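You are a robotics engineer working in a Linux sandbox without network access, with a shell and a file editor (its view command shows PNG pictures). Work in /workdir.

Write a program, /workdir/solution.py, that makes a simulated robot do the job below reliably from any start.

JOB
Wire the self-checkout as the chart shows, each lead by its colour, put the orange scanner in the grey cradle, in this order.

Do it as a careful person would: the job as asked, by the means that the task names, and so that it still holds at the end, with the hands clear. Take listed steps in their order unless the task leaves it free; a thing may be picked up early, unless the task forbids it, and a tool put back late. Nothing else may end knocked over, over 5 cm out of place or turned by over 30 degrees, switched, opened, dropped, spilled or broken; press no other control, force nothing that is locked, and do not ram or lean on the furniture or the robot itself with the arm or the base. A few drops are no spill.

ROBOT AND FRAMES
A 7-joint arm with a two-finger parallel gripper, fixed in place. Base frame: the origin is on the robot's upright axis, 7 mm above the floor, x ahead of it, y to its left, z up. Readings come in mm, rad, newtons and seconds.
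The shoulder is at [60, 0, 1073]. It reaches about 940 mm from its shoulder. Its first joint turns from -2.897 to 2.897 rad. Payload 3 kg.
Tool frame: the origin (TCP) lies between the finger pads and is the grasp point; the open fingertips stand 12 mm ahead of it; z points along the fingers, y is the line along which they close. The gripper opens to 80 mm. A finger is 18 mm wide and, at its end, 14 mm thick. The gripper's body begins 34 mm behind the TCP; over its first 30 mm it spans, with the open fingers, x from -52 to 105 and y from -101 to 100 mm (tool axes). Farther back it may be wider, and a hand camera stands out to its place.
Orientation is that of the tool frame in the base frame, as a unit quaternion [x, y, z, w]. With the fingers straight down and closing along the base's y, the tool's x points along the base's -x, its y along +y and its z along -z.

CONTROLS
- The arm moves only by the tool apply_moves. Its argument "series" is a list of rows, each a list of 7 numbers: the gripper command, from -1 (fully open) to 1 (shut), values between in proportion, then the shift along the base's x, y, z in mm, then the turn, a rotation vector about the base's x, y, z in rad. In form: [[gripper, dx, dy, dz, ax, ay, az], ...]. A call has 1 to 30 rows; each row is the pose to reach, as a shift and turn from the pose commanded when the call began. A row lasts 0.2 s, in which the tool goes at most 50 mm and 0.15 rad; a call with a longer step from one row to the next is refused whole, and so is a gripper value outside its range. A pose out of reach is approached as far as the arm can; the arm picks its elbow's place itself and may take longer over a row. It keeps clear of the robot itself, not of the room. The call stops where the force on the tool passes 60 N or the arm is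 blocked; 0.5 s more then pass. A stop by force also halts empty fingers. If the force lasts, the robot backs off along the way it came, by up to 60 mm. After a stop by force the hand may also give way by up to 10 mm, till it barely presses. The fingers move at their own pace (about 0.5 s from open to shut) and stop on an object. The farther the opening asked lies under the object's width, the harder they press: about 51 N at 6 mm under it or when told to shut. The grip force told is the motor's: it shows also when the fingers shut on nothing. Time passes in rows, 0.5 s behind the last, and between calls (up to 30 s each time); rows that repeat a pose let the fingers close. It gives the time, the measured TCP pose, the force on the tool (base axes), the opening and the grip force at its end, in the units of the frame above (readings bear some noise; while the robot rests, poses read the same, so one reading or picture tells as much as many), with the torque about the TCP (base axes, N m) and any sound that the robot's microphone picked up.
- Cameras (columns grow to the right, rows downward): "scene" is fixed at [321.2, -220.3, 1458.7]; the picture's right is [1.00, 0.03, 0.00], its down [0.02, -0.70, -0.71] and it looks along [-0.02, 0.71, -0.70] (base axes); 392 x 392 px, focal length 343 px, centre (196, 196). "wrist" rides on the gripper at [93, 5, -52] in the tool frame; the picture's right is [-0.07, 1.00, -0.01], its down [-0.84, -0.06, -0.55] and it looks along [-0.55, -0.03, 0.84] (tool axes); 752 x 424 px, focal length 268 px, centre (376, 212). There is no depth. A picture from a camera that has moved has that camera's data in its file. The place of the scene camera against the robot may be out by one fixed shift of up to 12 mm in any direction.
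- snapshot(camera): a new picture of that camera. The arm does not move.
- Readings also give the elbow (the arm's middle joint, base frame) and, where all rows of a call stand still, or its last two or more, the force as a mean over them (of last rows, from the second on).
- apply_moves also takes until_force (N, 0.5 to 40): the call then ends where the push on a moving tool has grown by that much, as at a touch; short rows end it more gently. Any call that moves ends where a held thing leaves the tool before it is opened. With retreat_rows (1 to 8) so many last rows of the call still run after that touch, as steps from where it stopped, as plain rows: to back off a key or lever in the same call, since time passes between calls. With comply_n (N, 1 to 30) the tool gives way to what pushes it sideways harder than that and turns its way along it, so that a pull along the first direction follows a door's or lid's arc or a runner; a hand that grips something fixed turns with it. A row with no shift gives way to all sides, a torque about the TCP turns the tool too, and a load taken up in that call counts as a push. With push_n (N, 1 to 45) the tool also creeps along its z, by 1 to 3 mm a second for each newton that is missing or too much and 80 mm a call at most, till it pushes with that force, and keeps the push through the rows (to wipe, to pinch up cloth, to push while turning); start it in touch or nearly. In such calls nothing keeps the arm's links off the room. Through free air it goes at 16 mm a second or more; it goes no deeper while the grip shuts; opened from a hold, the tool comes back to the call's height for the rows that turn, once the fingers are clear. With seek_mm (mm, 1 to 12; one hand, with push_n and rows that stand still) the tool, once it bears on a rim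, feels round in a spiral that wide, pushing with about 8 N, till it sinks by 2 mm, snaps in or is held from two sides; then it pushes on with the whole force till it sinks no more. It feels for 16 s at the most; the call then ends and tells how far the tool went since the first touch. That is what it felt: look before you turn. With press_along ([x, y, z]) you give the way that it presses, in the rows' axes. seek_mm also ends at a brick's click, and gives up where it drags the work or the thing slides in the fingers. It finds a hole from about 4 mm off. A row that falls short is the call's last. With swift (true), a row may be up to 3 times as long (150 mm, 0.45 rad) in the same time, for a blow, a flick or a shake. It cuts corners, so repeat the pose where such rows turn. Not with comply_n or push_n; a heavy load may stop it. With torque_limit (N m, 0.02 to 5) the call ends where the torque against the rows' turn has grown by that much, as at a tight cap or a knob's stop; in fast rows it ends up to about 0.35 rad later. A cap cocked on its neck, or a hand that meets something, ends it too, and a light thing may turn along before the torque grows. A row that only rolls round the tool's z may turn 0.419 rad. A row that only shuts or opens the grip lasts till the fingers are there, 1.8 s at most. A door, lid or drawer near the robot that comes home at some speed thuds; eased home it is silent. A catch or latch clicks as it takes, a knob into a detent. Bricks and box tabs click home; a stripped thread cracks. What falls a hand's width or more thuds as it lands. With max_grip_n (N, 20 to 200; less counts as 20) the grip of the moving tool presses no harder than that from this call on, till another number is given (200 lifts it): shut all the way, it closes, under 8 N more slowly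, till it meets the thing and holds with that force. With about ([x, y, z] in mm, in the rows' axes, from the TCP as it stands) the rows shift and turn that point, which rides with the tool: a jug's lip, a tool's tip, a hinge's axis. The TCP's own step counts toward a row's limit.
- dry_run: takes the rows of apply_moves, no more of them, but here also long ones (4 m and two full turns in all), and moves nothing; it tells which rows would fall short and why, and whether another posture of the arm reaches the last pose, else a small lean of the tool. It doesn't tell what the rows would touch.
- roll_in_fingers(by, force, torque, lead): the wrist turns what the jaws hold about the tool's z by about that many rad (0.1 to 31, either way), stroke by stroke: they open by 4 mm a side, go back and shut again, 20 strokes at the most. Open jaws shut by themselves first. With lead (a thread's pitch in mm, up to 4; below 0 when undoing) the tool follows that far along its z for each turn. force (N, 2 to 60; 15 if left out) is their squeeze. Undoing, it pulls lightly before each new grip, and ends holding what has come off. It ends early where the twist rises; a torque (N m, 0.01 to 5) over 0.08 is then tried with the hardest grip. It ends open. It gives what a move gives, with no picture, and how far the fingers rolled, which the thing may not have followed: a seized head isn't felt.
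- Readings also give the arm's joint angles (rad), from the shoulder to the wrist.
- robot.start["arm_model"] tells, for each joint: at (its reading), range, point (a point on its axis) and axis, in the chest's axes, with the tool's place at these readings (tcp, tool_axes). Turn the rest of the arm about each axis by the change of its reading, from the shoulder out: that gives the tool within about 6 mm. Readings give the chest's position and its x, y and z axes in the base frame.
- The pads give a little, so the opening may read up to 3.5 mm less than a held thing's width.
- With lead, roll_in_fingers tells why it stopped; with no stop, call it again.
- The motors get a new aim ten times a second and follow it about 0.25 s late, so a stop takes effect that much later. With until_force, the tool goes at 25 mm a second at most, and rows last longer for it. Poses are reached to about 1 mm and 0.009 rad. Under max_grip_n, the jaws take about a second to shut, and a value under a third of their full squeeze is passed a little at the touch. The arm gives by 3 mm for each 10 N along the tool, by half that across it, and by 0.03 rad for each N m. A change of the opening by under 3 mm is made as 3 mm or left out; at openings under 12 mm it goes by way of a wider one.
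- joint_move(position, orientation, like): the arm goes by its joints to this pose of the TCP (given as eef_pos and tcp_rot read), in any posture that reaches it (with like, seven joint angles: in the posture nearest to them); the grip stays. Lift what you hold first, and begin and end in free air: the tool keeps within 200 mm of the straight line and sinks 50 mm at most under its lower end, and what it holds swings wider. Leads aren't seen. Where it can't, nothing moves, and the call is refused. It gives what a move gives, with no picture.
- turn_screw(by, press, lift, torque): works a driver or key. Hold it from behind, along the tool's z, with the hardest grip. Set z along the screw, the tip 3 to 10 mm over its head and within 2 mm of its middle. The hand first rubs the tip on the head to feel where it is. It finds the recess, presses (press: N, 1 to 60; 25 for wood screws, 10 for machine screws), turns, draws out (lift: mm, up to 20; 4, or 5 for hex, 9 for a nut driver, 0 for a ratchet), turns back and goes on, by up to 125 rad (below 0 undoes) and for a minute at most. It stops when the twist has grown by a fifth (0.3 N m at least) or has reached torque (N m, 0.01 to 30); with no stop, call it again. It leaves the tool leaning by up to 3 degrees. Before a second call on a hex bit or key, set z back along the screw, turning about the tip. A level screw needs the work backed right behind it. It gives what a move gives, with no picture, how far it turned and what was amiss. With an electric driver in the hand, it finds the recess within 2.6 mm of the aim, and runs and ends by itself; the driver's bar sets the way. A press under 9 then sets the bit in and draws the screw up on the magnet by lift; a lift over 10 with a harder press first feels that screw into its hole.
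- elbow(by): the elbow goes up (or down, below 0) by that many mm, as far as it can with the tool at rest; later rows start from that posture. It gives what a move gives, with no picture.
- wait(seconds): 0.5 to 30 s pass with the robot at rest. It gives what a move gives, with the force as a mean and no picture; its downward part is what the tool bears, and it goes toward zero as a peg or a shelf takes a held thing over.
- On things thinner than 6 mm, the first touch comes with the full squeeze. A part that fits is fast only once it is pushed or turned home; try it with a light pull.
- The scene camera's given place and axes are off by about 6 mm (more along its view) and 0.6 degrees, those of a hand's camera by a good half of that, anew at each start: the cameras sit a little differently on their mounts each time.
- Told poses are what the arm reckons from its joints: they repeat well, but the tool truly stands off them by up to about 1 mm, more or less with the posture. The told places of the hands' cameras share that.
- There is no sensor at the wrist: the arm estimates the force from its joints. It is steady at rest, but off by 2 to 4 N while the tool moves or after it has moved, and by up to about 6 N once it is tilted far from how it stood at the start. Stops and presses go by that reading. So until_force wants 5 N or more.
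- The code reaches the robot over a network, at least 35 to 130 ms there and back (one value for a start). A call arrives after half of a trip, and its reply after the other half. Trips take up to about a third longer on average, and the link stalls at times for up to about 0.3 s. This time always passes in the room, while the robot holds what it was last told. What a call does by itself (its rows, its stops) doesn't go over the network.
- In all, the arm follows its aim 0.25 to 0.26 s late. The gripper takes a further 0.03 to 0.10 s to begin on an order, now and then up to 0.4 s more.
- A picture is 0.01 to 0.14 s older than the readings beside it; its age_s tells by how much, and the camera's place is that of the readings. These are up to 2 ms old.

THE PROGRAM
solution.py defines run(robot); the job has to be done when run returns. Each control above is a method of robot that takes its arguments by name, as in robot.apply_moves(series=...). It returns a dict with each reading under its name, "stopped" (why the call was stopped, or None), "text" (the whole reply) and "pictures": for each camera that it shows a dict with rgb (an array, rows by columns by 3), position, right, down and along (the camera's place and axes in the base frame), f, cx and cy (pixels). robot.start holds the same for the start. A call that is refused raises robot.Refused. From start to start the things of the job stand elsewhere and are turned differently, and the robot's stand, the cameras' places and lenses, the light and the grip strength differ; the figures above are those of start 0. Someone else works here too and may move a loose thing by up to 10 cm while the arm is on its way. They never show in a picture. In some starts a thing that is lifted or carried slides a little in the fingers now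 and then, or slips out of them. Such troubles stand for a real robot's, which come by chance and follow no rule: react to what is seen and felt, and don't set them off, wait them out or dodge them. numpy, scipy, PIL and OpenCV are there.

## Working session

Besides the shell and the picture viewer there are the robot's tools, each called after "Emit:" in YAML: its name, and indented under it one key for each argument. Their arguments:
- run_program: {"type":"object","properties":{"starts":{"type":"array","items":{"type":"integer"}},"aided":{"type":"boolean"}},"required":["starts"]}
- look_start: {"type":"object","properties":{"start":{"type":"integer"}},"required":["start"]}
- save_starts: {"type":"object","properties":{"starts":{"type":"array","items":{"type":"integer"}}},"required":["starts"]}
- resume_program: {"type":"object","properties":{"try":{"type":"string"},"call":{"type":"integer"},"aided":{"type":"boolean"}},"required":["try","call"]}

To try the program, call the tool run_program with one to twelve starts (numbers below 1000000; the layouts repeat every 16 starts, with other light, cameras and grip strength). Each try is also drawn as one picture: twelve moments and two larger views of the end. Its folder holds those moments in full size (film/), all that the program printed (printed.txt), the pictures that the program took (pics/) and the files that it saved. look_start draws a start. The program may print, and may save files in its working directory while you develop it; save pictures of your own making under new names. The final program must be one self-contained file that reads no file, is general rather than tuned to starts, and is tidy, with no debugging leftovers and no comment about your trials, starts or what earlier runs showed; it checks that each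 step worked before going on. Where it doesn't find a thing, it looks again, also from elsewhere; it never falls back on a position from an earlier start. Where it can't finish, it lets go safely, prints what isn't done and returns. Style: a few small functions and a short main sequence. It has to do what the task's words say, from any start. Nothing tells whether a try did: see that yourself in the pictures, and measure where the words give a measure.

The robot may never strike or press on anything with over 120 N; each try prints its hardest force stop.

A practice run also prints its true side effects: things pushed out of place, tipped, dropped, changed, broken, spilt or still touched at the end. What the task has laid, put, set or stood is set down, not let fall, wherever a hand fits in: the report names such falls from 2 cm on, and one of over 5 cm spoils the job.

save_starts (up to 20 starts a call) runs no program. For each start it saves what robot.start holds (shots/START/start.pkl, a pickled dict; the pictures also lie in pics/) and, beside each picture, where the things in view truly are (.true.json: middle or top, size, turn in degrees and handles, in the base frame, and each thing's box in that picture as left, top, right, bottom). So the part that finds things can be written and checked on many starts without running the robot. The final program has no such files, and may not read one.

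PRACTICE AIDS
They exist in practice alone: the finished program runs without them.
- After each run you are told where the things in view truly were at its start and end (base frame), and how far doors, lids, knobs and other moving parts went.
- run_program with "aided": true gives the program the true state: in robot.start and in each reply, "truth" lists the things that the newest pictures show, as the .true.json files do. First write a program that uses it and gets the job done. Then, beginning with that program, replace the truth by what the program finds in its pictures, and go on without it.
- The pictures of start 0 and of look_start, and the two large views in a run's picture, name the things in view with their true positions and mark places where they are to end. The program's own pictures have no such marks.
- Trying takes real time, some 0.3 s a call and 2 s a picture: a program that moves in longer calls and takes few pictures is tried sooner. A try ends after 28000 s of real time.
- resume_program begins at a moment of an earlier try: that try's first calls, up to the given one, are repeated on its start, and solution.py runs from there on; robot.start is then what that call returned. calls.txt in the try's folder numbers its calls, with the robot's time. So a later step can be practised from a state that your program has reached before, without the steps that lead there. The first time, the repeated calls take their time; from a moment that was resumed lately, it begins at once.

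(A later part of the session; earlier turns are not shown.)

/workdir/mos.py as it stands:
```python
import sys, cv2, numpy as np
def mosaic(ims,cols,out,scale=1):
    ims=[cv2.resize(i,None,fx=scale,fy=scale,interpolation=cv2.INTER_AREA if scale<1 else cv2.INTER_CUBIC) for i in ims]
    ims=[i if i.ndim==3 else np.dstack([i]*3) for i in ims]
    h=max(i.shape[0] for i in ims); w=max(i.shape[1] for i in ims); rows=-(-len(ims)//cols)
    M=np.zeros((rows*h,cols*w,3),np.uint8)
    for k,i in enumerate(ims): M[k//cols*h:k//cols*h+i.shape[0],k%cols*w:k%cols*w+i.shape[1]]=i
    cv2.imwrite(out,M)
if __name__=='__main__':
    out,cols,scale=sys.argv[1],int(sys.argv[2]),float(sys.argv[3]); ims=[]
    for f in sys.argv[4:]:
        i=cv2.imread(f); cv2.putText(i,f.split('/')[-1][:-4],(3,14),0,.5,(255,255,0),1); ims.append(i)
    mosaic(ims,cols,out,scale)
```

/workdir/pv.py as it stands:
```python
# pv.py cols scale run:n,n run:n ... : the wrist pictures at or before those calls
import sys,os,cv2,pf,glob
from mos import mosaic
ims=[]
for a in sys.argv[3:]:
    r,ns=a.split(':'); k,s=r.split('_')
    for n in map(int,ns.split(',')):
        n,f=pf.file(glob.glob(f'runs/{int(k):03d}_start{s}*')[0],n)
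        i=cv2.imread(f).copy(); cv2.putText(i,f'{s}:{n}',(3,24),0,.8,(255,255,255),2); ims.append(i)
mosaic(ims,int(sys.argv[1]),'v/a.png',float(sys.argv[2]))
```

Emit:
resume_program:
  try: "045_start134"
  call: 373
  aided: true

```text
start 134: the program ran to its end; ended at 740 s after 7 calls; force stops 1, the hardest at 84 N; side effects: none; picture: runs/065_start134/film.png
truly, at the start (base frame, mm): red lead middle [456.0, -209.0, 750.0]; red plug middle [443.0, -57.0, 752.0], turned -5.0 degrees; red plug middle [498.0, -62.0, 752.0], turned -6.0 degrees; yellow lead middle [466.0, 295.0, 749.0]; yellow plug middle [505.0, 133.0, 752.0], turned -132.0 degrees; yellow plug middle [553.0, 194.0, 752.0], turned -176.0 degrees; green lead middle [415.0, 137.0, 750.0]; green plug middle [403.0, -30.0, 752.0], turned 164.0 degrees; green plug middle [400.0, 13.0, 752.0], turned 172.0 degrees; blue lead middle [474.0, -290.0, 751.0]; blue plug middle [545.0, -179.0, 755.0], turned -17.0 degrees; blue plug middle [571.0, -162.0, 753.0], turned -26.0 degrees; orange scanner middle [585.0, -30.0, 759.0], turned -163.0 degrees; grey cradle top [691.0, 207.0, 792.0], turned -91.0 degrees
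truly, at the end (base frame, mm): red lead middle [508.0, 216.0, 761.0]; red plug middle [610.0, 354.0, 776.0], turned -96.0 degrees; red plug middle [467.0, 96.0, 755.0], turned -92.0 degrees; yellow lead middle [470.0, 160.0, 761.0]; yellow plug middle [607.0, 49.0, 776.0], turned -93.0 degrees; yellow plug middle [610.0, 208.0, 776.0], turned -91.0 degrees; green lead middle [439.0, 522.0, 749.0]; green plug middle [377.0, 352.0, 752.0], turned 168.0 degrees; green plug middle [459.0, 409.0, 752.0], turned 143.0 degrees; blue lead middle [488.0, 136.0, 751.0]; blue plug middle [627.0, 272.0, 753.0], turned -18.0 degrees; blue plug middle [534.0, -63.0, 753.0], turned -158.0 degrees; orange scanner middle [389.0, -485.0, 759.0], turned 179.0 degrees; grey cradle top [691.0, 207.0, 792.0], turned -91.0 degrees
```

```bash
cd /workdir && ./rl 200 | grep "^after\|^W\|pop\|Not"; python3 pv.py 3 0.7 65_134:$(grep "^after" runs/065*/log.txt | cut -d' ' -f2 | paste -sd,)
```

```text
after 2 [(array([-343.  -15.   30.]) 91 array([13.])) (array([  -2. -147.  250.]) -174 array([23.]))]
Not done: the arm was stopped on its way
```

View /workdir/v/a.png

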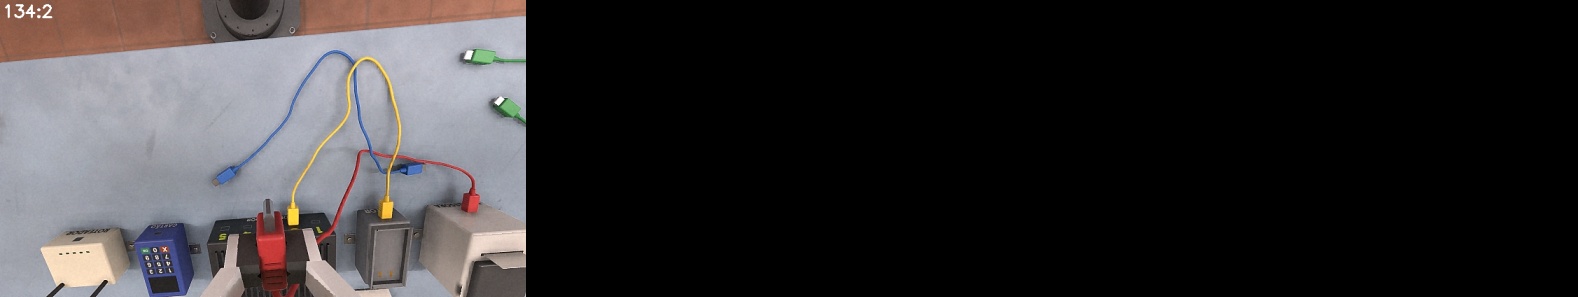

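```bash
cd /workdir && cat resume.txt; wc -l src/*; cat src/g_act.py
```

```text
dict(run='045_start134',code='''
C='red'
def T(tag):
    b.look_down(0,-220,330); arm.look(); print(tag,arm.robot.n,[(p.p.round(),round(heading(p.R[:,0])/DEG),np.diff(t['foot_top_z'])) for p,t in dev_true(arm,C)])
def take():
    sc=b.search(C,1); plug=b.look_closer(C,sc.things[C][0]); yaw=heading(plug.R[:,0])
    g=next(g for g in (tips_at(plug.p,5,hand(yaw+s)) for s in (0,np.pi)) if workable(arm,g)); arm.grip(32); arm.travel(raised(g)); lower(arm,g,2); arm.grip(0); print('W',arm.width); arm.move(raised(arm.pose,62))
    arm.move(Pose([-150,-170,300],g.R),step=15,until_force=7)
T('after')
for w in (4,4):
    take()
    for _ in range(w): arm.robot.wait(seconds=30)
    arm.move(Pose([30,-170,70],arm.pose.R),step=15)
    set_down(arm,tips_at(arm.pose.p,5,arm.pose.R)); T('after')
    if min(np.diff(t['foot_top_z'])[0] for p,t in dev_true(arm,C) if p.p[2]<22)<14: break
''',**{'in':'013'})
   75 src/a_base.py
  170 src/b_arm.py
  137 src/c_survey.py
  136 src/d_see.py
   67 src/dev_log.py
  196 src/e_bench.py
  182 src/f_plan.py
  526 src/g_act.py
   21 src/x1.py
   35 src/x2.py
   21 src/x3.py
   51 src/x4.py
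 1617 total
# ---------------------------------------------------------------- handling

SWINGS = (0, 30, -30, 60, -60, 90, -90)  # turns about the vertical that may bring a leaning hand within reach
HANGING, LAID_OUT = np.array([[25, 0, CABLE_LENGTH + 45], [450, 0, 60]])  # a held plug, from where its twin is to lie


def raised(pose, height=HOVER):
    return pose.shifted(max(height - pose.p[2], 0) * Z)


def lower(arm, pose, allowed):
    """Go down to the pose by feel; the fingers may bear on something up to so far above it."""
    arm.go(pose.shifted(26 * Z))
    if not arm.move(pose, step=3, until_force=7) and arm.pose.p[2] - pose.p[2] > allowed:
        raise Trouble("the fingers came down on something")


def rise(arm):
    """Lift the empty hand; where a cable has caught on it, give way to it, work the fingers and lift again."""
    for opening in (45, 10, 80, 80):
        if arm.move(raised(arm.pose.shifted(30 * Z), 170), step=20, until_force=10) or not arm.reading["stopped"]:
            return
        print("HOOKED", arm.pose.p, arm.force)  # DEV
        arm.move(arm.pose.shifted(15 * arm.force / norm(arm.force)), step=5, until_force=7)
        arm.grip(opening)


def let_go(arm, opening):
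    arm.grip(opening)
    rise(arm)


def unhook(bench):
    """Where the camera shows a cable hanging behind a finger's pad, lean the hand till it slides off."""
    arm, view, upright = bench.arm, bench.view(), bench.arm.pose
    coloured = np.float32((abs(chroma(view.picture.rgb)) > 0.55) | (view.masks["blue"] > 0.9))
    close_by, inside = cv2.erode(coloured, np.ones((7, 7))), arm.width / 2
    for side in (-1, 1):
        ledge = upright(lattice(range(-9, 10, 3), side * (inside + np.arange(-4, 13, 2)), (-12, -16)))
        if view.picture.sample(close_by, ledge[None]).sum() > 2:
            print("UNHOOK", side, upright.p)  # DEV
            leaning = [Pose(upright.p, turn(swing * DEG * Z) @ upright.R @ turn(-side * 65 * DEG * X)) for swing in SWINGS]
            arm.grip(80)
            arm.move(next((pose for pose in leaning if workable(arm, upright, pose)), upright), rest=3, until_force=15)
            arm.move(upright)


def shove(bench, start, end):
    arm = bench.arm
    bench.touched.append(start.p)
    arm.grip(0)
    arm.travel(raised(start))
    lower(arm, start, 6)
    arm.move(arm.pose.shifted(end.p - start.p), step=5, until_force=12)
    arm.move(arm.pose.shifted((start.p - end.p) * 8 / norm(start.p - end.p)))
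    rise(arm)


def drag(scene, start, end):
    """Pinch a cable, lift it over what lies about, and lay it down at the end or short of where it holds back."""
    arm = scene.bench.arm
    scene.bench.touched.append(start.p)
    arm.grip(PINCH)
    arm.travel(raised(start))
    lower(arm, start, 2.5)
    arm.grip(0)
    if not 1 < arm.width < 7:
        arm.grip(PINCH)
        raise Trouble("the fingers did not shut on the cable alone")
    shift = end.p - start.p
    lift, inward = (24 + norm(shift) ** 2 / 800) * Z, max(shift[1], 0) * Y
    if not arm.move(start.shifted(0.3 * shift + 0.6 * inward + lift), end.shifted(lift), step=5, until_force=12):
        print("CAUGHT")  # DEV
        end = tips_at(arm.pose.p - 20 * shift / norm(shift), 0.5, end.R)
    arm.move(end.shifted(3 * Z), step=5, until_force=7)
    let_go(arm, 60 if fits(way_down(end), 60, scene.obstacles()) else PINCH)
    unhook(scene.bench)


def set_down(arm, place):
    """Lower what is held till it stands and let it go; tells whether the tool got down to the place."""
    if arm.move(place.shifted(16 * Z), step=5, until_force=9):
        arm.move(place.shifted(-9 * Z), step=2, until_force=6)
    print("SETDOWN", arm.pose.p - place.p)  # DEV
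    above = arm.pose.p[2] - place.p[2]
    let_go(arm, max(arm.width + 10, 32))
    return above < 4.5


def bring_over(arm, place, swing=0):
    """Bring what is held over the place or as near as its cable lets it, turned by as much of the swing as can be."""
    start = raised(arm.pose, 62)
    ends = [Pose([*place[:2], start.p[2]], turn(part * swing * Z) @ start.R) for part in (1, 0.75, 0.5, 0)]
    arm.move(start, next((end for end in ends if workable(arm, start, end)), ends[-1]), step=10, until_force=10)


def lay_at(arm, place, swing=0):
    bring_over(arm, place, swing)
    set_down(arm, tips_at(arm.pose.p, 6, arm.pose.R))


def tip_over(bench):
    """Lean the hand about the held plug's length, to the other side than last time, and let the plug slide off."""
    arm, upright, bench.lean = bench.arm, bench.arm.pose, -bench.lean
    for side, swing in product((1, -1), SWINGS):
        R = hand(heading(upright.R[:, 0]) + swing * DEG, lean=side * bench.lean)
        leaning = Pose([*upright.p[:2], 8 - (PALM @ R.T)[:, 2].min()], R)
        if fits([leaning], 50, bench.housings) and workable(arm, upright, leaning):
            arm.move(leaning, step=10, until_force=10)
            print("ROLL", side * bench.lean / DEG, swing, arm.pose.p)  # DEV
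            arm.grip(50)
            arm.move(arm.pose.shifted(-40 * R[:, 2]), raised(upright, 130), step=10, until_force=10)
            return True
    return False


def lay_flat(bench, colour, plug):
    """Take a plug that lies askew or on its side by its upper half, stretch its cable out and lay it down flat."""
    arm, yaw, narrow = bench.arm, heading(plug.R[:, 0]), 2 * HALF[colour][1] - 2
    arm.grip(arm.width + 4, max_grip_n=200)
    arm.go(tips_at(arm.pose.p, 9 if arm.width - 4 < narrow else 5, hand(heading(arm.pose.R[:, 0]))), step=4)
    arm.grip(0)
    others = [bench.seat(socket) for socket in bench.filled(colour)] + bench.overview.things[colour]
    x = max(others, key=lambda other: norm(other.p - plug.p)).p[0]
    swing = wrap(heading(-x * X) - yaw)
    bring_over(arm, bench.overview.free_spot(colour, [max(x - 485, -390) if x > 0 else min(x + 485, 390), -150], yaw + swing).p, swing)
    bench.touched.append(arm.pose.p)
    if not (arm.width < narrow and tip_over(bench)):
        lay_at(arm, arm.pose.p)


def grasp(bench, colour, thing, hold):
    """From above the thing, go down and shut the fingers on it, gently at first."""
    arm = bench.arm
    lower(arm, thing @ hold.tool.shifted(hold.entry * X), 1.5)
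    if hold.entry:
        arm.go(thing @ hold.tool, step=3, until_force=8)
    if all(arm.grip(0, max_grip_n=force) and abs(arm.width + 0.9 - 2 * HALF[colour][1]) < 1.2 for force in (20, 200)):
        return
    print("WIDTH", arm.width * 10)  # DEV
    if colour != SCANNER and 10 < arm.width < 23:
        lay_flat(bench, colour, thing)
    arm.grip(hold.opening, max_grip_n=200)
    raise Trouble(f"the fingers did not shut squarely on the {colour} thing")


def pick(bench, colour, thing, hold):
    """Take the thing, after a last look at it, and lift it a little."""
    arm = bench.arm
    bench.touched.append(thing.p)
    arm.grip(hold.opening)
    arm.travel(raised(thing @ hold.tool))
    view = bench.view()
    seen, score = view.fit(colour, thing)
    moved = thing.inv()(seen.p)
    dev_truth(arm, "hover", colour, seen, score)  # DEV
    dev_keep(arm, view, "hover", colour, seen)  # DEV
    if score < SURE or norm(moved / [13, 8, 1]) > 1:
        raise Trouble(f"the {colour} thing is no longer where it was seen")
    seen = seen @ Pose(-moved * X)  # along the slanting view, the look from above is the better
    grasp(bench, colour, seen, hold)
    for draw in hold.draws:
        arm.move(seen @ hold.tool.shifted(draw * X + 3 * Z), step=5, until_force=10)
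    arm.go(arm.pose.shifted(35 * Z), step=12)
    if arm.width < 8:
        raise Trouble(f"the {colour} thing has slipped out")


def carry(arm, goal, climb):
    """Bring what is held to the goal, low at first, climbing so far and turning it late, in front of the devices."""
    start = arm.pose
    first, last = (np.array([pose.p[0], min(pose.p[1], -85), start.p[2]]) for pose in (start, goal))
    swing = arm.swing(start, goal)
    tilt = rotvec((turn(swing * Z) @ start.R).T @ goal.R)
    path = [Pose(first + gone * (last - first) + turned * climb * Z, turn(turned * swing * Z) @ start.R @ turn(gone * tilt))
            for gone, turned in ((0, 0), (0.5, 0.25), (0.85, 0.6), (1, 1))]
    if not arm.move(*path, goal, step=20, until_force=24):
        if arm.reading["stopped"]:
            raise Trouble(f"the carrying was {arm.reading['stopped']}")
        arm.move(raised(arm.pose, 130))
        arm.travel(raised(goal, 130))
        arm.go(goal, until_force=10)


def lift_clear(bench, colour, tool, laid_out):
    """Lift a lead by the held plug till it hangs free of the others, and lay it out straight behind that plug."""
    arm, start = bench.arm, bench.arm.pose
    top = laid_out @ Pose(HANGING - LAID_OUT) @ tool
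    above = np.linspace([bench.overview.middle(colour), *top.p[1:]], top.p, 6)
    climb, swing = next((p for p in above if arm.reaches(Pose(p, top.R))), top.p) - start.p, arm.swing(start, top)
    print("LIFT", start.p + climb, top.p, swing / DEG, np.array(arm.bearing_and_roll(top)) / DEG)  # DEV
    arm.go(*(Pose(start.p + part * climb, turn(part * swing * Z) @ start.R) for part in (0.5, 1)), step=20, until_force=12)
    arm.go(top, step=10, rest=6)
    arm.go(laid_out @ tool, step=12)


def held_now(bench, colour, tool):
    """The tool's pose on the held thing, which may have slid; the surer the camera is of that, the more it counts."""
    arm, view, sharp = bench.arm, bench.view(), colour != SCANNER
    expected = arm.pose @ tool.inv()
    unmoved = view.fit(colour, expected, (0.7, 0.6, 0.5, 0.01, 0.015, 0.01), sharp)[1]
    seen, score = view.fit(colour, expected, (6, 0.6, 3, 0.01, 0.15 if sharp else 0.05, 0.01), sharp)
    dev_truth(arm, "expected", colour, expected, unmoved)  # DEV
    dev_truth(arm, "held", colour, seen, score)  # DEV
    dev_keep(arm, view, "held", colour, expected)  # DEV
    if score < SURE or arm.width < 8:
        raise Trouble(f"the {colour} thing has slipped out or sits badly in the fingers")
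    slid, trust = expected.inv() @ seen, np.interp(score - unmoved, (0.02, 0.18), (0, 1))
    if trust > 0.3: print("SLID", slid.p * trust, rotvec(slid.R)[1] / DEG * trust)  # DEV
    return Pose(trust * slid.p * [1, 0, 1], turn(trust * rotvec(slid.R) * Y)).inv() @ tool


def free_hand(bench):
    """After trouble: put down what is still held and lift the hand."""
    arm = bench.arm
    if arm.opening == 0 and arm.width > 8:
        kind, wish = SCANNER if arm.width > 30 else LEADS[0], [0.8 * arm.pose.p[0], -130]
        lay_at(arm, bench.overview.free_spot(kind, wish, heading(arm.pose.R[:, 0])).p)
    else:
        let_go(arm, max(arm.opening, PINCH * (arm.width > 1)))
    unhook(bench)


# ---------------------------------------------------------------- the leads

SAG = 0.3  # the arm sinks by this part of what it gives under a level push


def press(arm, force, limit=-12):
    """Push toward the sockets, level and without side load, till a plug snaps, the force is reached or y is at the limit."""
    height = arm.pose.p[2]
    while not arm.heard["snap"] and -arm.force[1] < force and arm.pose.p[1] < limit:
        onward = np.clip((force + arm.force[1]) / 4, 1.5, 6) * (Y + SAG * Z)
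        if not arm.move(arm.commanded.shifted(onward + 0.15 * arm.force[0] * X + 0.7 * (height - arm.pose.p[2]) * Z), step=2):
            break
    arm.move(arm.pose)


def push_in(arm, colour, home):
    """Push the held plug at its socket, and feel round if it meets the rim; tells whether the tip went in."""
    def within(depth):
        return arm.heard["snap"] or -8 < home.p[1] - arm.pose.p[1] < depth

    arm.heard["snap"] = 0
    arm.move(home, step=1.5, until_force=9)
    press(arm, 20)
    if not within(TIP[colour] - 1.5):
        arm.move(arm.commanded, rest=3, push_n=12, seek_mm=4, press_along=(arm.frame.R @ Y).tolist())
    press(arm, min(8 + 0.6 * arm.reading["grip_force"], 46))
    if within(TIP[colour] - 1.5) and not within(5.2):
        press(arm, 46, home.p[1] - 1)
    print("PUSH", arm.pose.p - home.p, arm.heard["snap"])  # DEV
    return within(TIP[colour] - 2.5)


def press_from_behind(arm, housings):
    """Press a plug home that sticks in its socket, with the fingers astride its cable, where they cannot slide."""
    upright, tilted = (tips_at(arm.pose.p, SOCKET_HEIGHT - 10, R) for R in (hand(heading(arm.pose.R[:, 0])), arm.pose.R))
    beside, opening = upright if fits([upright], 10, housings) and arm.reaches(upright) else tilted, arm.opening
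    arm.move(arm.pose.shifted(-20 * Y), beside.shifted(-42 * Y), step=10)
    arm.grip(10)
    arm.move(beside.shifted(-12 * Y), step=3, until_force=12)
    press(arm, 49, beside.p[1] - 8)
    print("ROCK", arm.pose.p - beside.p, arm.heard["snap"])  # DEV
    arm.move(arm.pose.shifted(-3 * Y))
    arm.grip(opening)


def holds_fast(arm, home):
    """Take a plug in its socket again and try it with a light pull."""
    arm.go(home.shifted(-3 * Y), step=5, until_force=10)
    arm.grip(0)
    fast = not arm.move(home.shifted(-12 * Y), step=1, until_force=14) and arm.reading["stopped"]
    print("FAST", bool(fast), arm.pose.p - home.p)  # DEV
    return fast


def plug_in(bench, colour, planned, socket):
    """Bring the held plug to the socket and push till it snaps in; if it does not, draw it out and try once more."""
    arm, seat, opening = bench.arm, bench.seat(socket), 2 * HALF[colour][1] + 5
    before = (seat @ planned).shifted(30 * Z - 40 * Y)
    carry(arm, before, 45)
    for _ in range(2):
        home = seat @ held_now(bench, colour, planned)
        ready = home.shifted(-(TIP[colour] + 4) * Y)
        if not fits([home.shifted(-4 * Y)], opening, bench.housings, 0):
            break
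        arm.go(ready.shifted(14 * Z - 4 * Y), step=20)
        arm.go(ready, step=4, until_force=8)
        if push_in(arm, colour, home):
            arm.grip(opening)
            if not arm.heard["snap"]:
                press_from_behind(arm, bench.housings)
            if arm.heard["snap"] or holds_fast(arm, home):
                bench.plugged[socket] = colour
                return let_go(arm, opening)
        arm.go(ready.shifted(-10 * Y), before, step=5, until_force=40)
        arm.travel(before)
    raise Trouble(f"the {colour} plug did not snap into the {socket}")


def plugs_in_turn(bench, plugs, sockets):
    """Pairs of plug and socket: first the untried plugs, and the short ways, which leave the other end lying."""
    return sorted(product(plugs, sockets), key=lambda pair: (bench.tries_at(pair[0].p), norm(pair[0].p - bench.sockets[pair[1]])))


def lost_end(scene, colour, plug):
    """The cable from where it goes out of sight back to this plug, and a guess at the other plug's place."""
    cable = scene.trace(colour, plug)[::-1]
    if len(cable) < 8:
        raise Trouble(f"the loose end of the {colour} lead is not found")
    onward = -Y if cable[0, 1] < scene.bench.edge + 25 else (cable[0] - cable[1]) / CABLE_STEP
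    print("FETCH", len(cable), cable[0])  # DEV
    beyond = cable[0] + np.outer((3, 2, 1), onward) * CABLE_STEP
    return np.vstack([beyond, cable]), cable[0] + onward * (CABLE_LENGTH + 20 - len(cable) * CABLE_STEP)


def shift_plug(scene, colour, plug, way, tries):
    """Lay a plug where the hand can take it along its way, if it can be held at all as it lies; tells whether it was."""
    bench = scene.bench
    for swing in np.array([0, 45, -45]) * DEG:
        spot = bench.overview.free_spot(colour, [plug.p[0], -170], heading(plug.R[:, 0]) + swing)
        if any(hand_turns(bench.arm, colour, [spot, *way])) and (hold := plan_hold(scene, colour, plug, [spot], tries)):
            print("SHIFT", spot.p, swing / DEG)  # DEV
            pick(bench, colour, plug, hold)
            lay_at(bench.arm, spot.p, swing)
            return True
    return False


def fetch(bench, colour, plug):
    """Follow a lead from a plug, and tow its other end, which is out of sight, into the open."""
    bench.look_down(plug.p[0], -220, 310)
    scene = Scene(bench)
    drag(scene, *plan_drag(scene, colour, [lost_end(scene, colour, plug)]))


def tow(bench, colour, plugs):
    """Take a lead by its cable and tow one of these plugs into the open; tells whether there was room for that."""
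    bench.look_down(plugs[0].p[0], -220, 310)
    scene = Scene(bench)
    for flip in (0, np.pi):
        with suppress(NoRoom):
            ends = [(scene.trace(colour, plug @ Pose(R=turn(flip * Z))), plug.p) for plug in plugs]
            drag(scene, *plan_drag(scene, colour, ends))
            return True
    return False


def ways_in(bench, colour):
    """For each socket that may be filled next, the plug's poses on its way; a lead from the far side is laid out first."""
    ways = {socket: [bench.seat(socket)] for socket in bench.empty(colour)}
    outer = max(ways, key=lambda socket: abs(bench.sockets[socket][0]))
    side = np.sign(bench.sockets[outer][0])
    if len(ways) == 2 and bench.overview.middle(colour) * side < 0:
        tail = bench.overview.free_spot(colour, [-30 * side, -170], heading(side * X))
        return {outer: [tail @ Pose(LAID_OUT), *ways[outer]]}
    return ways


def wire_step(bench, colour, tries):
    """Plug in one end of a lead or, where neither can be taken as it lies, bring one into the open."""
    ways, close_ups = ways_in(bench, colour), {}
    seats = [bench.seat(socket) for socket in bench.filled(colour)]
    plugs = bench.scene.things[colour][:2 - len(seats)]
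    if len(plugs + seats) == 1 and (seats or tries % 2):
        return fetch(bench, colour, (plugs + seats)[0])
    cornered = [plug for plug in plugs if not bench.edge + 40 < plug.p[1] < -75 and tries < 3]
    for seen, socket in plugs_in_turn(bench, cornered or plugs, ways):
        if seen not in close_ups:
            close_ups[seen] = bench.look_closer(colour, seen), bench.scene, ways[socket]
            print("NEXT", colour, seen.p, round(heading(seen.R[:, 0]) / DEG), socket, "t", bench.arm.reading["t"])  # DEV
        plug, scene, _ = close_ups[seen]
        if plug and (hold := plan_hold(scene, colour, plug, ways[socket], tries)):
            pick(bench, colour, plug, hold)
            for laid_out in ways[socket][:-1]:
                lift_clear(bench, colour, hold.tool, laid_out)
            return plug_in(bench, colour, hold.tool, socket)
    found = [close_up for close_up in close_ups.values() if close_up[0]]
    if any(shift_plug(scene, colour, plug, way, tries) for plug, scene, way in found):
        return None
    if found and tow(bench, colour, [plug for plug, _, _ in found]):
        return None
    if not seats:
        raise Trouble(f"no plug of the {colour} lead is found where the hand can take it")
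    return fetch(bench, colour, seats[0])


def check_plugs(bench):
    """Look at the filled sockets, and strike out those whose plug is not there."""
    for x in (-270, 0, 270):
        bench.look_down(x, -120, 200)
        view = bench.view()
        for socket, colour in list(bench.plugged.items()):
            seat = bench.seat(socket)
            if abs(seat.p[0] - x) < 135:
                seen, score = view.fit(colour, seat, (3, 1, 0, 0, 0, 0.03))
                dev_truth(bench.arm, "check " + socket + str((seen.p - seat.p).round(1)), colour, seat, score)  # DEV
                if score < 0.3:
                    del bench.plugged[socket]


# ---------------------------------------------------------------- the scanner

def move_scanner(bench, scanner, goal, tries):
    """Lay the scanner at the goal and tell whether it sits; where it can't be taken, push it into the open."""
    arm = bench.arm
    if not scanner:
        raise Trouble("the scanner is no longer where it was seen")
    for scanner.R in sorted([scanner.R, scanner.R @ turn(np.pi * Z)], key=lambda R: -R[:, 0] @ goal.R[:, 0]):
        if hold := plan_hold(bench.scene, SCANNER, scanner, [goal], tries):
            pick(bench, SCANNER, scanner, hold)
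            over = (goal @ hold.tool).shifted(25 * Z)
            carry(arm, raised(over, 65).shifted(min(-90 - over.p[1], 0) * Y), 10)
            place = goal @ held_now(bench, SCANNER, hold.tool)
            arm.go(place.shifted(25 * Z + (arm.pose.p - place.p) * Y), place.shifted(25 * Z), step=20)
            return set_down(arm, place)
    shove(bench, *plan_shove(bench.scene, scanner))
    return False


def off_cradle(bench):
    """How far the scanner lies off the middle of its cradle."""
    goal = bench.cradled()
    bench.arm.travel(bench.arm.aimed(goal.p, hand(90 * DEG, 35 * DEG), 200))
    seen, score = bench.view().fit(SCANNER, goal, (6, 3, 0, 0, 0, 0.1))
    dev_truth(bench.arm, "cradled", SCANNER, seen, score)  # DEV
    print("CRADLE", (seen.p - goal.p)[:2].round(1), round(score, 2))  # DEV
    if score < SURE:
        raise Trouble("the scanner is not found")
    return seen.p - goal.p


def scanner_step(bench, tries):
    """Lay the scanner in its cradle, from the table or from where it sits askew; tells whether it is in."""
    goal = bench.cradled() @ Pose(1.5 * Z, turn(4 * DEG * X))  # the lean keeps the hand off the printer
    loose = bench.scene.things[SCANNER]
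    scanner = bench.look_closer(SCANNER, loose[0]) if loose else goal.shifted(off_cradle(bench) + 2 * Z)
    return move_scanner(bench, scanner, goal, tries) and norm(off_cradle(bench)) < 7


# ---------------------------------------------------------------- the job

def attempt(bench, action, *arguments):
    """Run a step; after trouble, free the hand."""
    try:
        return action(bench, *arguments)
    except Trouble as trouble:
        print("Trying again:", trouble)
        with suppress(Trouble):
            free_hand(bench)
        return False


def scanner_aside(bench, tries):
    """Lay the scanner at the table's right end, where no cable will fall on it; tells whether it is there."""
    bench.look_down(330, -220, 330)
    spot, found = Scene(bench).free_spot(SCANNER, [490, -230], 0), bench.search(SCANNER).things[SCANNER]
    if not found:
        raise Trouble("the scanner is not found")
    return found[0].p[0] > 400 or move_scanner(bench, bench.look_closer(SCANNER, found[0]), spot, tries)


def lead_aside(bench, colour, beyond):
    """Tow a lead that lies on the left out of the others' way by its bight; tells whether none of it is in the way."""
    bench.look_down(-280, -220, 330)
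    scene = Scene(bench)
    ends = [(scene.trace(colour, plug), plug.p) for plug in scene.things[colour] if beyond < plug.p[0] < 50]
    if ends:
        drag(scene, *plan_drag(scene, colour, ends, pulls_aside, CABLE_LENGTH / 2))
    return not ends


def undone(bench):
    """The leads that are still to be plugged in, in a turn that keeps their loops off each other's plugs, and the scanner."""
    leads = [bench.wiring[device] for device in ("reader", "printer", "router", "card terminal")]
    return [colour for colour in leads if bench.empty(colour)] + [SCANNER] * (not bench.scanner_in)


def make_room(bench):
    any(attempt(bench, scanner_aside, tries) for tries in range(9))
    any(attempt(bench, lead_aside, bench.wiring["card terminal"], x) for x in (-330, -290, -250))


def step(bench, colour, tries):
    bench.search(colour, len(bench.empty(colour)) or 1)
    if colour == SCANNER:
        bench.scanner_in = scanner_step(bench, tries)
    else:
        wire_step(bench, colour, tries)


def work(bench):
    """Do step after step, checking each, till all is done; a lead that resists waits till the others are in."""
    tries = Counter()
    for _ in range(70):
        todo = [colour for colour in undone(bench) if tries[colour] < 16]
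        if not todo:
            return
        colour, filled = min(todo, key=lambda colour: (colour == SCANNER, tries[colour] // 10)), len(bench.plugged)
        attempt(bench, step, colour, tries[colour] % 10)
        tries[colour] += 1
        if len(bench.plugged) > filled:
            tries[colour], bench.touched = 0, []
        if bench.arm.heard.pop("pop", 0) or filled < len(bench.plugged) == len(bench.wiring):
            attempt(bench, check_plugs)


def run(robot):
    robot = Logged(robot)  # DEV
    arm = Arm(robot)
    robot.arm = arm  # DEV
    try:
        if dev_resume(arm): return  # DEV
        bench = Bench(arm)
        dev_cal(bench)  # DEV
        bench.wiring = read_chart(bench)
        make_room(bench)
        work(bench)
        bench.look_down(0, -220, 330)
        dev_end(bench, bench.wiring, bench.scanner_in)  # DEV
        for colour in undone(bench):
            print("Not done:", "the scanner is not in its cradle" if colour == SCANNER else f"the {colour} lead is not plugged in")
    except Trouble as trouble:
        print("Not done:", trouble)
        let_go(arm, 80)
```

```bash
cd /workdir && cat src/a_base.py src/b_arm.py src/e_bench.py
```

```text
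"""Wire the self-checkout as its chart shows, then put the scanner in its cradle.

Lengths are in mm, angles in rad. The "bench" frame has its origin on the table
under the computer's middle socket, x along the row of devices to the right,
y into the sockets and z up.
"""
from collections import Counter, namedtuple
from contextlib import suppress
from functools import cache
from itertools import combinations, groupby, pairwise, product

import cv2
import numpy as np
from scipy import ndimage
from scipy.optimize import least_squares
from scipy.spatial.transform import Rotation

X, Y, Z = np.eye(3)
DEG = np.pi / 180


class Trouble(Exception):
    """A step did not work."""


class NoRoom(Trouble):
    """The hand does not fit where a step needs it."""


# ---------------------------------------------------------------- poses

def turn(vector):
    return cv2.Rodrigues(np.asarray(vector, float))[0]


def rotvec(matrix):
    return Rotation.from_matrix(matrix).as_rotvec()


def norm(vector):
    return np.linalg.norm(vector, axis=-1)


def heading(vector):
    return np.arctan2(vector[1], vector[0])


def wrap(angle):
    return (angle + np.pi) % (2 * np.pi) - np.pi


class Pose:
    """A rigid placement; calling it carries points into the outer frame."""

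    def __init__(self, p=(0, 0, 0), R=np.eye(3)):
        self.p, self.R = np.array(p, float), np.array(R, float)

    def __call__(self, points):
        return np.asarray(points) @ self.R.T + self.p

    def __matmul__(self, other):
        return Pose(self(other.p), self.R @ other.R)

    def inv(self):
        return Pose(-self.p @ self.R, self.R.T)

    def shifted(self, by):
        return Pose(self.p + by, self.R)


def hand(yaw, tilt=0.0, lean=0.0):
    """Tool axes, fingers down: the camera's side faces yaw and the fingers tilt that way."""
    return turn(yaw * Z) @ turn(lean * X) @ turn(-tilt * Y) @ np.diag([1, -1, -1])


# ---------------------------------------------------------------- the arm

class Picture:
    """A picture of the hand camera with the camera's pose."""

    def __init__(self, data, pose):
        self.rgb, self.f, self.pose = data["rgb"], data["f"], pose
        self.centre = np.array([data["cx"], data["cy"]]) - 0.5

    def pixels(self, points, pose=None):
        seen = (pose or self.pose).inv()(points)
        return seen[..., :2] / np.maximum(seen[..., 2:], 1) * self.f + self.centre

    def on_level(self, pixels, z):
        """Where the pixels' rays meet the level plane at height z."""
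        flat = (np.asarray(pixels) - self.centre) / self.f
        rays = np.concatenate([flat, np.ones_like(flat[..., :1])], -1) @ self.pose.R.T
        return self.pose.p + rays * (z - self.pose.p[2]) / rays[..., 2:]

    def sample(self, image, grid, outside=0):
        """The image's values at a 2-D grid of points in space."""
        at = self.pixels(grid).astype(np.float32)
        return cv2.remap(image, at[..., 0], at[..., 1], cv2.INTER_LINEAR, borderValue=outside)


class Arm:
    """The robot, moved and read in a frame of choice (at first its base frame)."""

    def __init__(self, robot):
        self.robot, self.reading = robot, robot.start
        self.model = {key: np.array(value) for key, value in robot.start["arm_model"].items()}
        self.chest = Pose(robot.start["chest position"], np.transpose(robot.start["chest axes"]))
        self.frame, self.camera_fix, self.opening, self.heard = Pose(), Pose(), 80, Counter()
        self.aim = self.pose
        self.mount = self.pose.inv() @ self.told_camera(robot.start["pictures"]["wrist"])

    @property
    def pose(self):
        R = Rotation.from_quat(self.reading["tcp_rot"]).as_matrix()
        return self.frame.inv() @ Pose(self.reading["eef_pos"], R)

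    @property
    def commanded(self):
        return self.frame.inv() @ self.aim

    @property
    def force(self):
        return self.reading["force"] @ self.frame.R

    @property
    def width(self):
        return self.reading["grip_width"]

    @property
    def shoulder(self):
        return self.frame.inv()(self.chest(self.model["point"][0]))

    def told_camera(self, data):
        axes = np.column_stack([data["right"], data["down"], data["along"]])
        return self.frame.inv() @ Pose(data["position"], turn(rotvec(axes)))

    def look(self):
        data = self.robot.snapshot(camera="wrist")["pictures"]["wrist"]
        return Picture(data, self.told_camera(data) @ self.camera_fix)

    def aimed(self, target, R, distance):
        """The tool pose with axes R whose camera looks at the target from that far."""
        return Pose(target - R @ self.mount(distance * Z), R)

    def kinematics(self, joints):
        """The tool's pose in the chest's frame, and its Jacobian."""
        link, points, axes = Pose(), [], []
        for angle, point, axis in zip(joints - self.model["at"], self.model["point"], self.model["axis"]):
            points.append(link(point))
            axes.append(link.R @ axis)
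            R = turn(angle * axis)
            link = link @ Pose(point - R @ point, R)
        tool = link @ Pose(self.model["tcp"], self.model["tool_axes"].T)
        return tool, np.vstack([np.cross(axes, tool.p - points).T, np.transpose(axes)])

    def bearing_and_roll(self, pose):
        """About how far the first joint, and the last from the middle of its range, turn for the pose."""
        goal = self.chest.inv() @ self.frame @ pose
        bearing = heading(goal.p - self.model["point"][0])
        return bearing, wrap(bearing - heading(-goal.R[:, 0]) - self.model["range"][6].mean())

    def swing(self, start, goal):
        """The turn about the vertical between two poses, the way round that the wrist can go."""
        bearing, roll = np.subtract(self.bearing_and_roll(goal), self.bearing_and_roll(start))
        return bearing - roll

    def posture(self, pose, margin=0.12):
        """Joint angles for the pose, elbow up and clear of the joints' ends, or None."""
        goal = self.chest.inv() @ self.frame @ pose
        low, high = (self.model["range"] + [margin, -margin]).T
        low[3] = 0.6
        bearing, roll = self.bearing_and_roll(pose)
        liked = np.clip([bearing, 0.6, 0, 2.1, 0, 0.4, roll + (low[6] + high[6]) / 2], low + 0.2, high - 0.2)
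        weight, ease = np.repeat([1, 200], 3), np.array([0.3, 0.1, 1, 0.1, 0.5, 0.1, 0.3])

        def misfit(joints):
            tool = self.kinematics(joints)[0]
            return weight * np.r_[tool.p - goal.p, rotvec(tool.R @ goal.R.T)]

        fit = least_squares(
            lambda q: np.r_[misfit(q), ease * (q - liked)], liked,
            lambda q: np.vstack([weight[:, None] * self.kinematics(q)[1], np.diag(ease)]),
            bounds=(low, high), max_nfev=60, ftol=1e-3)
        return fit.x if norm(misfit(fit.x)) < 0.5 else None

    def reaches(self, *poses):
        return all(self.posture(pose) is not None for pose in poses)

    def call(self, control, path, **arguments):
        """Run a control along the path and note the pose it leaves commanded; tells whether it got to the end."""
        try:
            self.reading = control(**arguments)
        except self.robot.Refused as refusal:
            raise Trouble(f"a move was refused ({refusal})")
        text = self.reading["text"]
        self.heard.update(text.partition("heard:")[2].partition("\n")[0].replace(",", " ").split())
        arrived = not self.reading["stopped"] and "out of reach" not in text
        self.aim = path[-1] if arrived else self.frame @ self.pose
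        if "on the row's line" in text:
            line = [Pose(p, last.R) for first, last in pairwise(path) for p in np.linspace(first.p, last.p, 20)]
            self.aim = min(line, key=lambda pose: norm(pose.p - self.aim.p))
        return arrived

    def travel(self, pose):
        """Go through free air by the joints, into an easy posture; where they find no way, go straight."""
        joints, goal, start = self.posture(pose), self.frame @ pose, self.pose
        if joints is None:
            raise Trouble("a pose is out of reach")
        try:
            arrived = self.call(self.robot.joint_move, [goal], position=goal.p.tolist(), like=joints.tolist(),
                                orientation=Rotation.from_matrix(goal.R).as_quat().tolist())
        except Trouble:
            arrived = self.move(Pose((start.p + pose.p) / 2, turn(self.swing(start, pose) / 2 * Z) @ start.R), pose)
        if not arrived:
            raise Trouble("the arm was stopped on its way")
        if norm(self.pose.p - pose.p) > 1.5:
            print("   OFF", self.pose.p - pose.p, rotvec(self.pose.R @ pose.R.T) / DEG)  # DEV
            self.move(pose)

    def move(self, *poses, step=40, rest=0, **options):
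        """Go straight from pose to pose, by at most step a row; tells whether it ran to the end."""
        path = [self.aim]
        for pose in poses:
            last, goal = path[-1], self.frame @ pose
            shift, swing = goal.p - last.p, rotvec(goal.R @ last.R.T)
            count = int(max(norm(shift) / step, norm(swing) / 0.13)) + 1
            path += [Pose(last.p + part * shift, turn(part * swing) @ last.R) for part in np.arange(1, count + 1) / count]
        path += path[-1:] * rest
        for first in range(0, len(path) - 1, 30):
            start, *stretch = path[first:first + 31]
            rows = [[1 - self.opening / 40, *(pose.p - start.p), *rotvec(pose.R @ start.R.T)] for pose in stretch]
            if not self.call(self.robot.apply_moves, [start, *stretch], series=np.array(rows).tolist(), **options):
                return False
        return True

    def go(self, *poses, **options):
        """A move that has to run to its end."""
        if not self.move(*poses, **options):
            raise Trouble(f"a move ended early ({self.reading['stopped']})")

    def grip(self, opening, **options):
        self.opening = opening
        return self.move(self.commanded, **options)


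# ---------------------------------------------------------------- the bench

# Room to keep out of, by the socket it is measured from: half width, front, back, height.
HOUSINGS = (("printer", 49, 0, 130, 84), ("printer", 45, 30, 125, 106), ("reader", 34, 0, 130, 56),
            ("port 3", 103, 0, 130, 64), ("port 3", 95, 8, 122, 68), ("port 3", 300, 160, 300, 280),
            ("card terminal", 34, 0, 115, 52), ("router", 55, 0, 85, 46), ("router", 43, 66, 80, 150))
CRADLE_FROM_READER = np.array([0, 65.5, 16])
HOVER = 100
CABLE_LENGTH, CABLE_STEP = 530, 8


class Bench:
    """What has been measured of the work place, and which sockets are filled."""

    def __init__(self, arm):
        find_bench(arm)
        self.arm, self.sockets = arm, dict(zip(SOCKETS, survey(arm)))
        self.wiring, self.plugged, self.scanner_in, self.touched, self.lean = {}, {}, False, [], 50 * DEG
        self.housings = [(Pose([self.sockets[name][0], (front + back) / 2, 0]), np.array([half, (back - front) / 2, top]))
                         for name, half, front, back, top in HOUSINGS]
        self.look_down(0, -270, 330)
        picture, ys = arm.look(), np.arange(-30, -420, -2.0)
        top = picture.sample(picture.rgb, plane_grid(0, X, Y, np.arange(-320, 320, 2.0), ys))
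        self.palette = Palette(top[ys > -270])
        beyond = (abs(self.palette.tints(top)) > 0.2) | ~top.any(2)
        self.edge = ys[np.argmax((beyond.mean(1) > 0.6) | (ys == ys[-1]))]
        self.scene = self.overview = Scene(self)
        self.feel_table()

    def feel_table(self):
        """Put the frame's origin at the height where the fingertips meet the table."""
        arm, spot = self.arm, self.scene.free_spot(LEADS[0], [0, -150], -90 * DEG)
        touch = Pose([*spot.p[:2], FINGERTIP], hand(-90 * DEG))
        arm.grip(0)
        arm.travel(touch.shifted(HOVER * Z))
        arm.go(touch.shifted(28 * Z))
        if arm.move(touch.shifted(6 * Z), step=5, until_force=7):
            arm.move(touch.shifted(-7 * Z), step=1, until_force=6)
        error = arm.pose.p[2] - FINGERTIP
        print("TABLE", error, "edge", self.edge, "hues", self.palette.hues / DEG % 360)  # DEV
        if abs(error) < 3:
            arm.frame = arm.frame.shifted(error * Z)
            arm.camera_fix = arm.camera_fix.shifted(-error * arm.mount.R[2])
        arm.go(touch.shifted(HOVER * Z))

    def look_down(self, x, y, height):
        """Bring the camera over that point, or as near as it gets, on the robot's side of the hand."""
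        for part, tilt in product((1, 0.8, 0.6), (15, 22, 8, 0)):
            pose = self.arm.aimed(np.array([part * x, min(y, -120), height]), hand(-90 * DEG, tilt * DEG), 0)
            if self.arm.reaches(pose):
                break
        self.arm.travel(pose)

    def view(self):
        return View(self.arm.look(), self.palette)

    def search(self, colour, count=1):
        """Look over the table, from one place after another, till so many loose things of a colour show."""
        scenes = []
        for x in (0, 250, 450, -250, -450):
            self.look_down(x, -220, 330)
            scenes.append(Scene(self))
            if len(scenes[-1].things[colour]) >= count:
                break
        self.scene = self.overview = max(scenes, key=lambda scene: len(scene.things[colour]))
        return self.scene

    def look_closer(self, colour, thing):
        """Look anew from just above a thing; gives its pose if it is still there."""
        self.look_down(thing.p[0], thing.p[1] - 25, 210)
        self.scene = Scene(self)
        near = [other for other in self.scene.things[colour] if norm(other.p - thing.p) < 25]
        return min(near, key=lambda other: norm(other.p - thing.p), default=None)

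    def filled(self, colour):
        return [socket for socket, lead in self.plugged.items() if lead == colour]

    def empty(self, colour):
        return [socket for socket, lead in self.wiring.items() if lead == colour and socket not in self.plugged]

    def tries_at(self, place):
        """How often the fingers have gone down about there to tow or push something."""
        return sum(norm((place - earlier)[:2]) < 20 for earlier in self.touched)

    def seat(self, socket):
        """The pose of a plug that is home."""
        return Pose(self.sockets[socket] - HALF["red"][0] * Y, turn(90 * DEG * Z))

    def cradled(self):
        """The pose of the scanner in its cradle."""
        return Pose(self.sockets["reader"] + CRADLE_FROM_READER + HALF[SCANNER][2] * Z, turn(90 * DEG * Z))


class Scene:
    """The loose things and the cables in a new picture."""

    def __init__(self, bench):
        self.bench, self.view = bench, bench.view()
        self.picture, masks = self.view.picture, self.view.masks
        for socket, colour in bench.plugged.items():
            masks[colour] = self.without(masks[colour], colour, bench.seat(socket))
        self.things = {colour: self.view.find(colour, bench.edge)[:1 if colour == SCANNER else 2] for colour in HUES}
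        ys = self.picture.on_level(np.dstack(np.indices(masks[SCANNER].shape)[::-1]), 0)[..., 1]
        self.masks = {colour: mask * (ys > bench.edge + 4) * (ys < 0) for colour, mask in masks.items()}
        dev_scene(self)  # DEV

    def without(self, mask, colour, thing):
        outline = cv2.convexHull(np.int32(np.rint(self.picture.pixels(thing(corners(HALF[colour] + 1.5))))))
        return cv2.fillConvexPoly(mask.copy(), outline, 0)

    def obstacles(self, but=None):
        """Boxes round all that the hand must not meet."""
        bodies = [(colour, thing) for colour in HUES for thing in self.things[colour]
                  if not but or norm(thing.p - but.p) > 8]
        bodies += [(colour, self.bench.seat(socket)) for socket, colour in self.bench.plugged.items()]
        return (self.bench.housings + [(pose, HALF[colour] - 1) for colour, pose in bodies]
                + [(pose, np.array([26, 4, 3])) for _, pose in bodies])

    def clutter(self, colour=None, thing=None):
        """A mask of all cables and things, but for this thing's body or, with no thing, all of this colour."""
        masks = [mask for other, mask in self.masks.items() if other != colour]
        if thing is not None:
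            masks.append(self.without(self.masks[colour], colour, thing))
        return np.float32(np.max(masks, 0) > 0.6)

    def cover(self, mask, points, unseen=0.5):
        """How much of each set of points the mask covers."""
        return self.picture.sample(mask, np.array(points, ndmin=3), unseen).mean(1).squeeze()

    def middle(self, colour):
        """The x about which a lead lies."""
        pixels = np.dstack(np.indices(self.masks[colour].shape)[::-1])
        return np.sum(self.picture.on_level(pixels, 0)[..., 0] * self.masks[colour] ** 4) / (np.sum(self.masks[colour] ** 4) + 1)

    def awkwardness(self, places):
        """How far these places lie outside the part of the table where the hand has room all round."""
        x, y = places[..., 0], places[..., 1]
        return np.maximum(np.maximum(y + 120, self.bench.edge + 70 - y), 0) + np.maximum(abs(x) - 340, 0)

    def free_spot(self, colour, wish, yaw):
        """A pose on the table near the wish, with nothing under it and room round it for the fingers."""
        places = lattice(np.arange(-420, 541, 15), np.arange(self.bench.edge + 60, -110, 15), [0])
        cost = norm(places[:, :2] - wish)
        for room, weight in ((5, 8000), (30, 2500)):
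            patch = lattice(*np.outer(HALF[colour][:2] + room, np.linspace(-1, 1, 21)), [6]) @ turn(yaw * Z).T
            cost += weight * self.cover(self.clutter(), places[:, None] + patch)
        return lying(colour, places[cost.argmin()], yaw)

    def trace(self, colour, plug):
        """Points along the cable from a plug's back, as far as it shows on the table."""
        mask = cv2.GaussianBlur(np.maximum(self.masks[colour], 0.3 * self.clutter(colour)), (0, 0), 1.5)
        kinks, curves, _ = lattice(np.linspace(-0.6, 0.6, 13), np.linspace(-0.24, 0.24, 13), [0]).T
        points, way = [self.picture.on_level(self.picture.pixels(plug(-20 * X)), 3)], heading(-plug.R[:, 0])
        while len(points) * CABLE_STEP < CABLE_LENGTH:
            ways = way + kinks[:, None] + curves[:, None] * np.arange(9)
            ahead = points[-1] + np.cumsum(np.dstack([np.cos(ways), np.sin(ways), 0 * ways]), 1) * CABLE_STEP / 2
            scores = self.cover(mask, ahead, 0) - 0.1 * abs(kinks) - 0.3 * abs(curves)
            if scores.max() < 0.2:
                break
            points.append(ahead[scores.argmax(), 1])
            way = ways[scores.argmax(), 2]
        return np.array(points)


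def wiring_on_line(colours):
    """The wiring, if a line of colour names crosses each of the chart's wires at both its ends; else None."""
    runs = [(colour, np.mean([at for at, _ in run])) for colour, run in groupby(enumerate(colours), lambda item: item[1])
            if colour]
    names, at = [colour for colour, _ in runs], np.array([at for _, at in runs])
    if len(runs) != 8 or not set(names[2:6]) == set(names[:2] + names[6:]) == set(LEADS):
        return None
    places = np.interp(at, at[[0, 1, 6, 7]], SOCKET_SPACING[[0, 1, 7, 8]])
    off = abs(places[:, None] - SOCKET_SPACING)
    return tuple(zip(np.take(SOCKETS, off.argmin(1)).tolist(), names)) if off.min(1).max() < 14 else None


def read_chart(bench):
    """The colour of the lead for each socket, as most lines across the chart tell it."""
    bench.arm.grip(80)
    for x, tilt in ((0, 30), (60, 38), (-60, 38), (0, 45)):
        pose = bench.arm.aimed(np.array([x, 150, 110]), hand(-90 * DEG, -tilt * DEG), 330)
        if not bench.arm.reaches(pose):
            continue
        bench.arm.travel(pose)
        view, votes = bench.view(), Counter()
        for yaw in np.arange(-16, 17, 4) * DEG:
            lines = plane_grid(200 * Y, turn(yaw * Z) @ X, Z, np.arange(-260.0, 260), np.arange(40, 200, 2.0))
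            shown = np.array([cv2.blur(view.shows(colour, lines), (3, 1)) for colour in LEADS])
            votes.update(map(wiring_on_line, np.where(shown.max(0) > 0.8, np.take(LEADS, shown.argmax(0)), "").tolist()))
        del votes[None]
        print("CHART", votes.most_common(2))  # DEV
        if votes.total() >= 3:
            return dict(votes.most_common(1)[0][0])
    raise Trouble("the chart could not be read")
```

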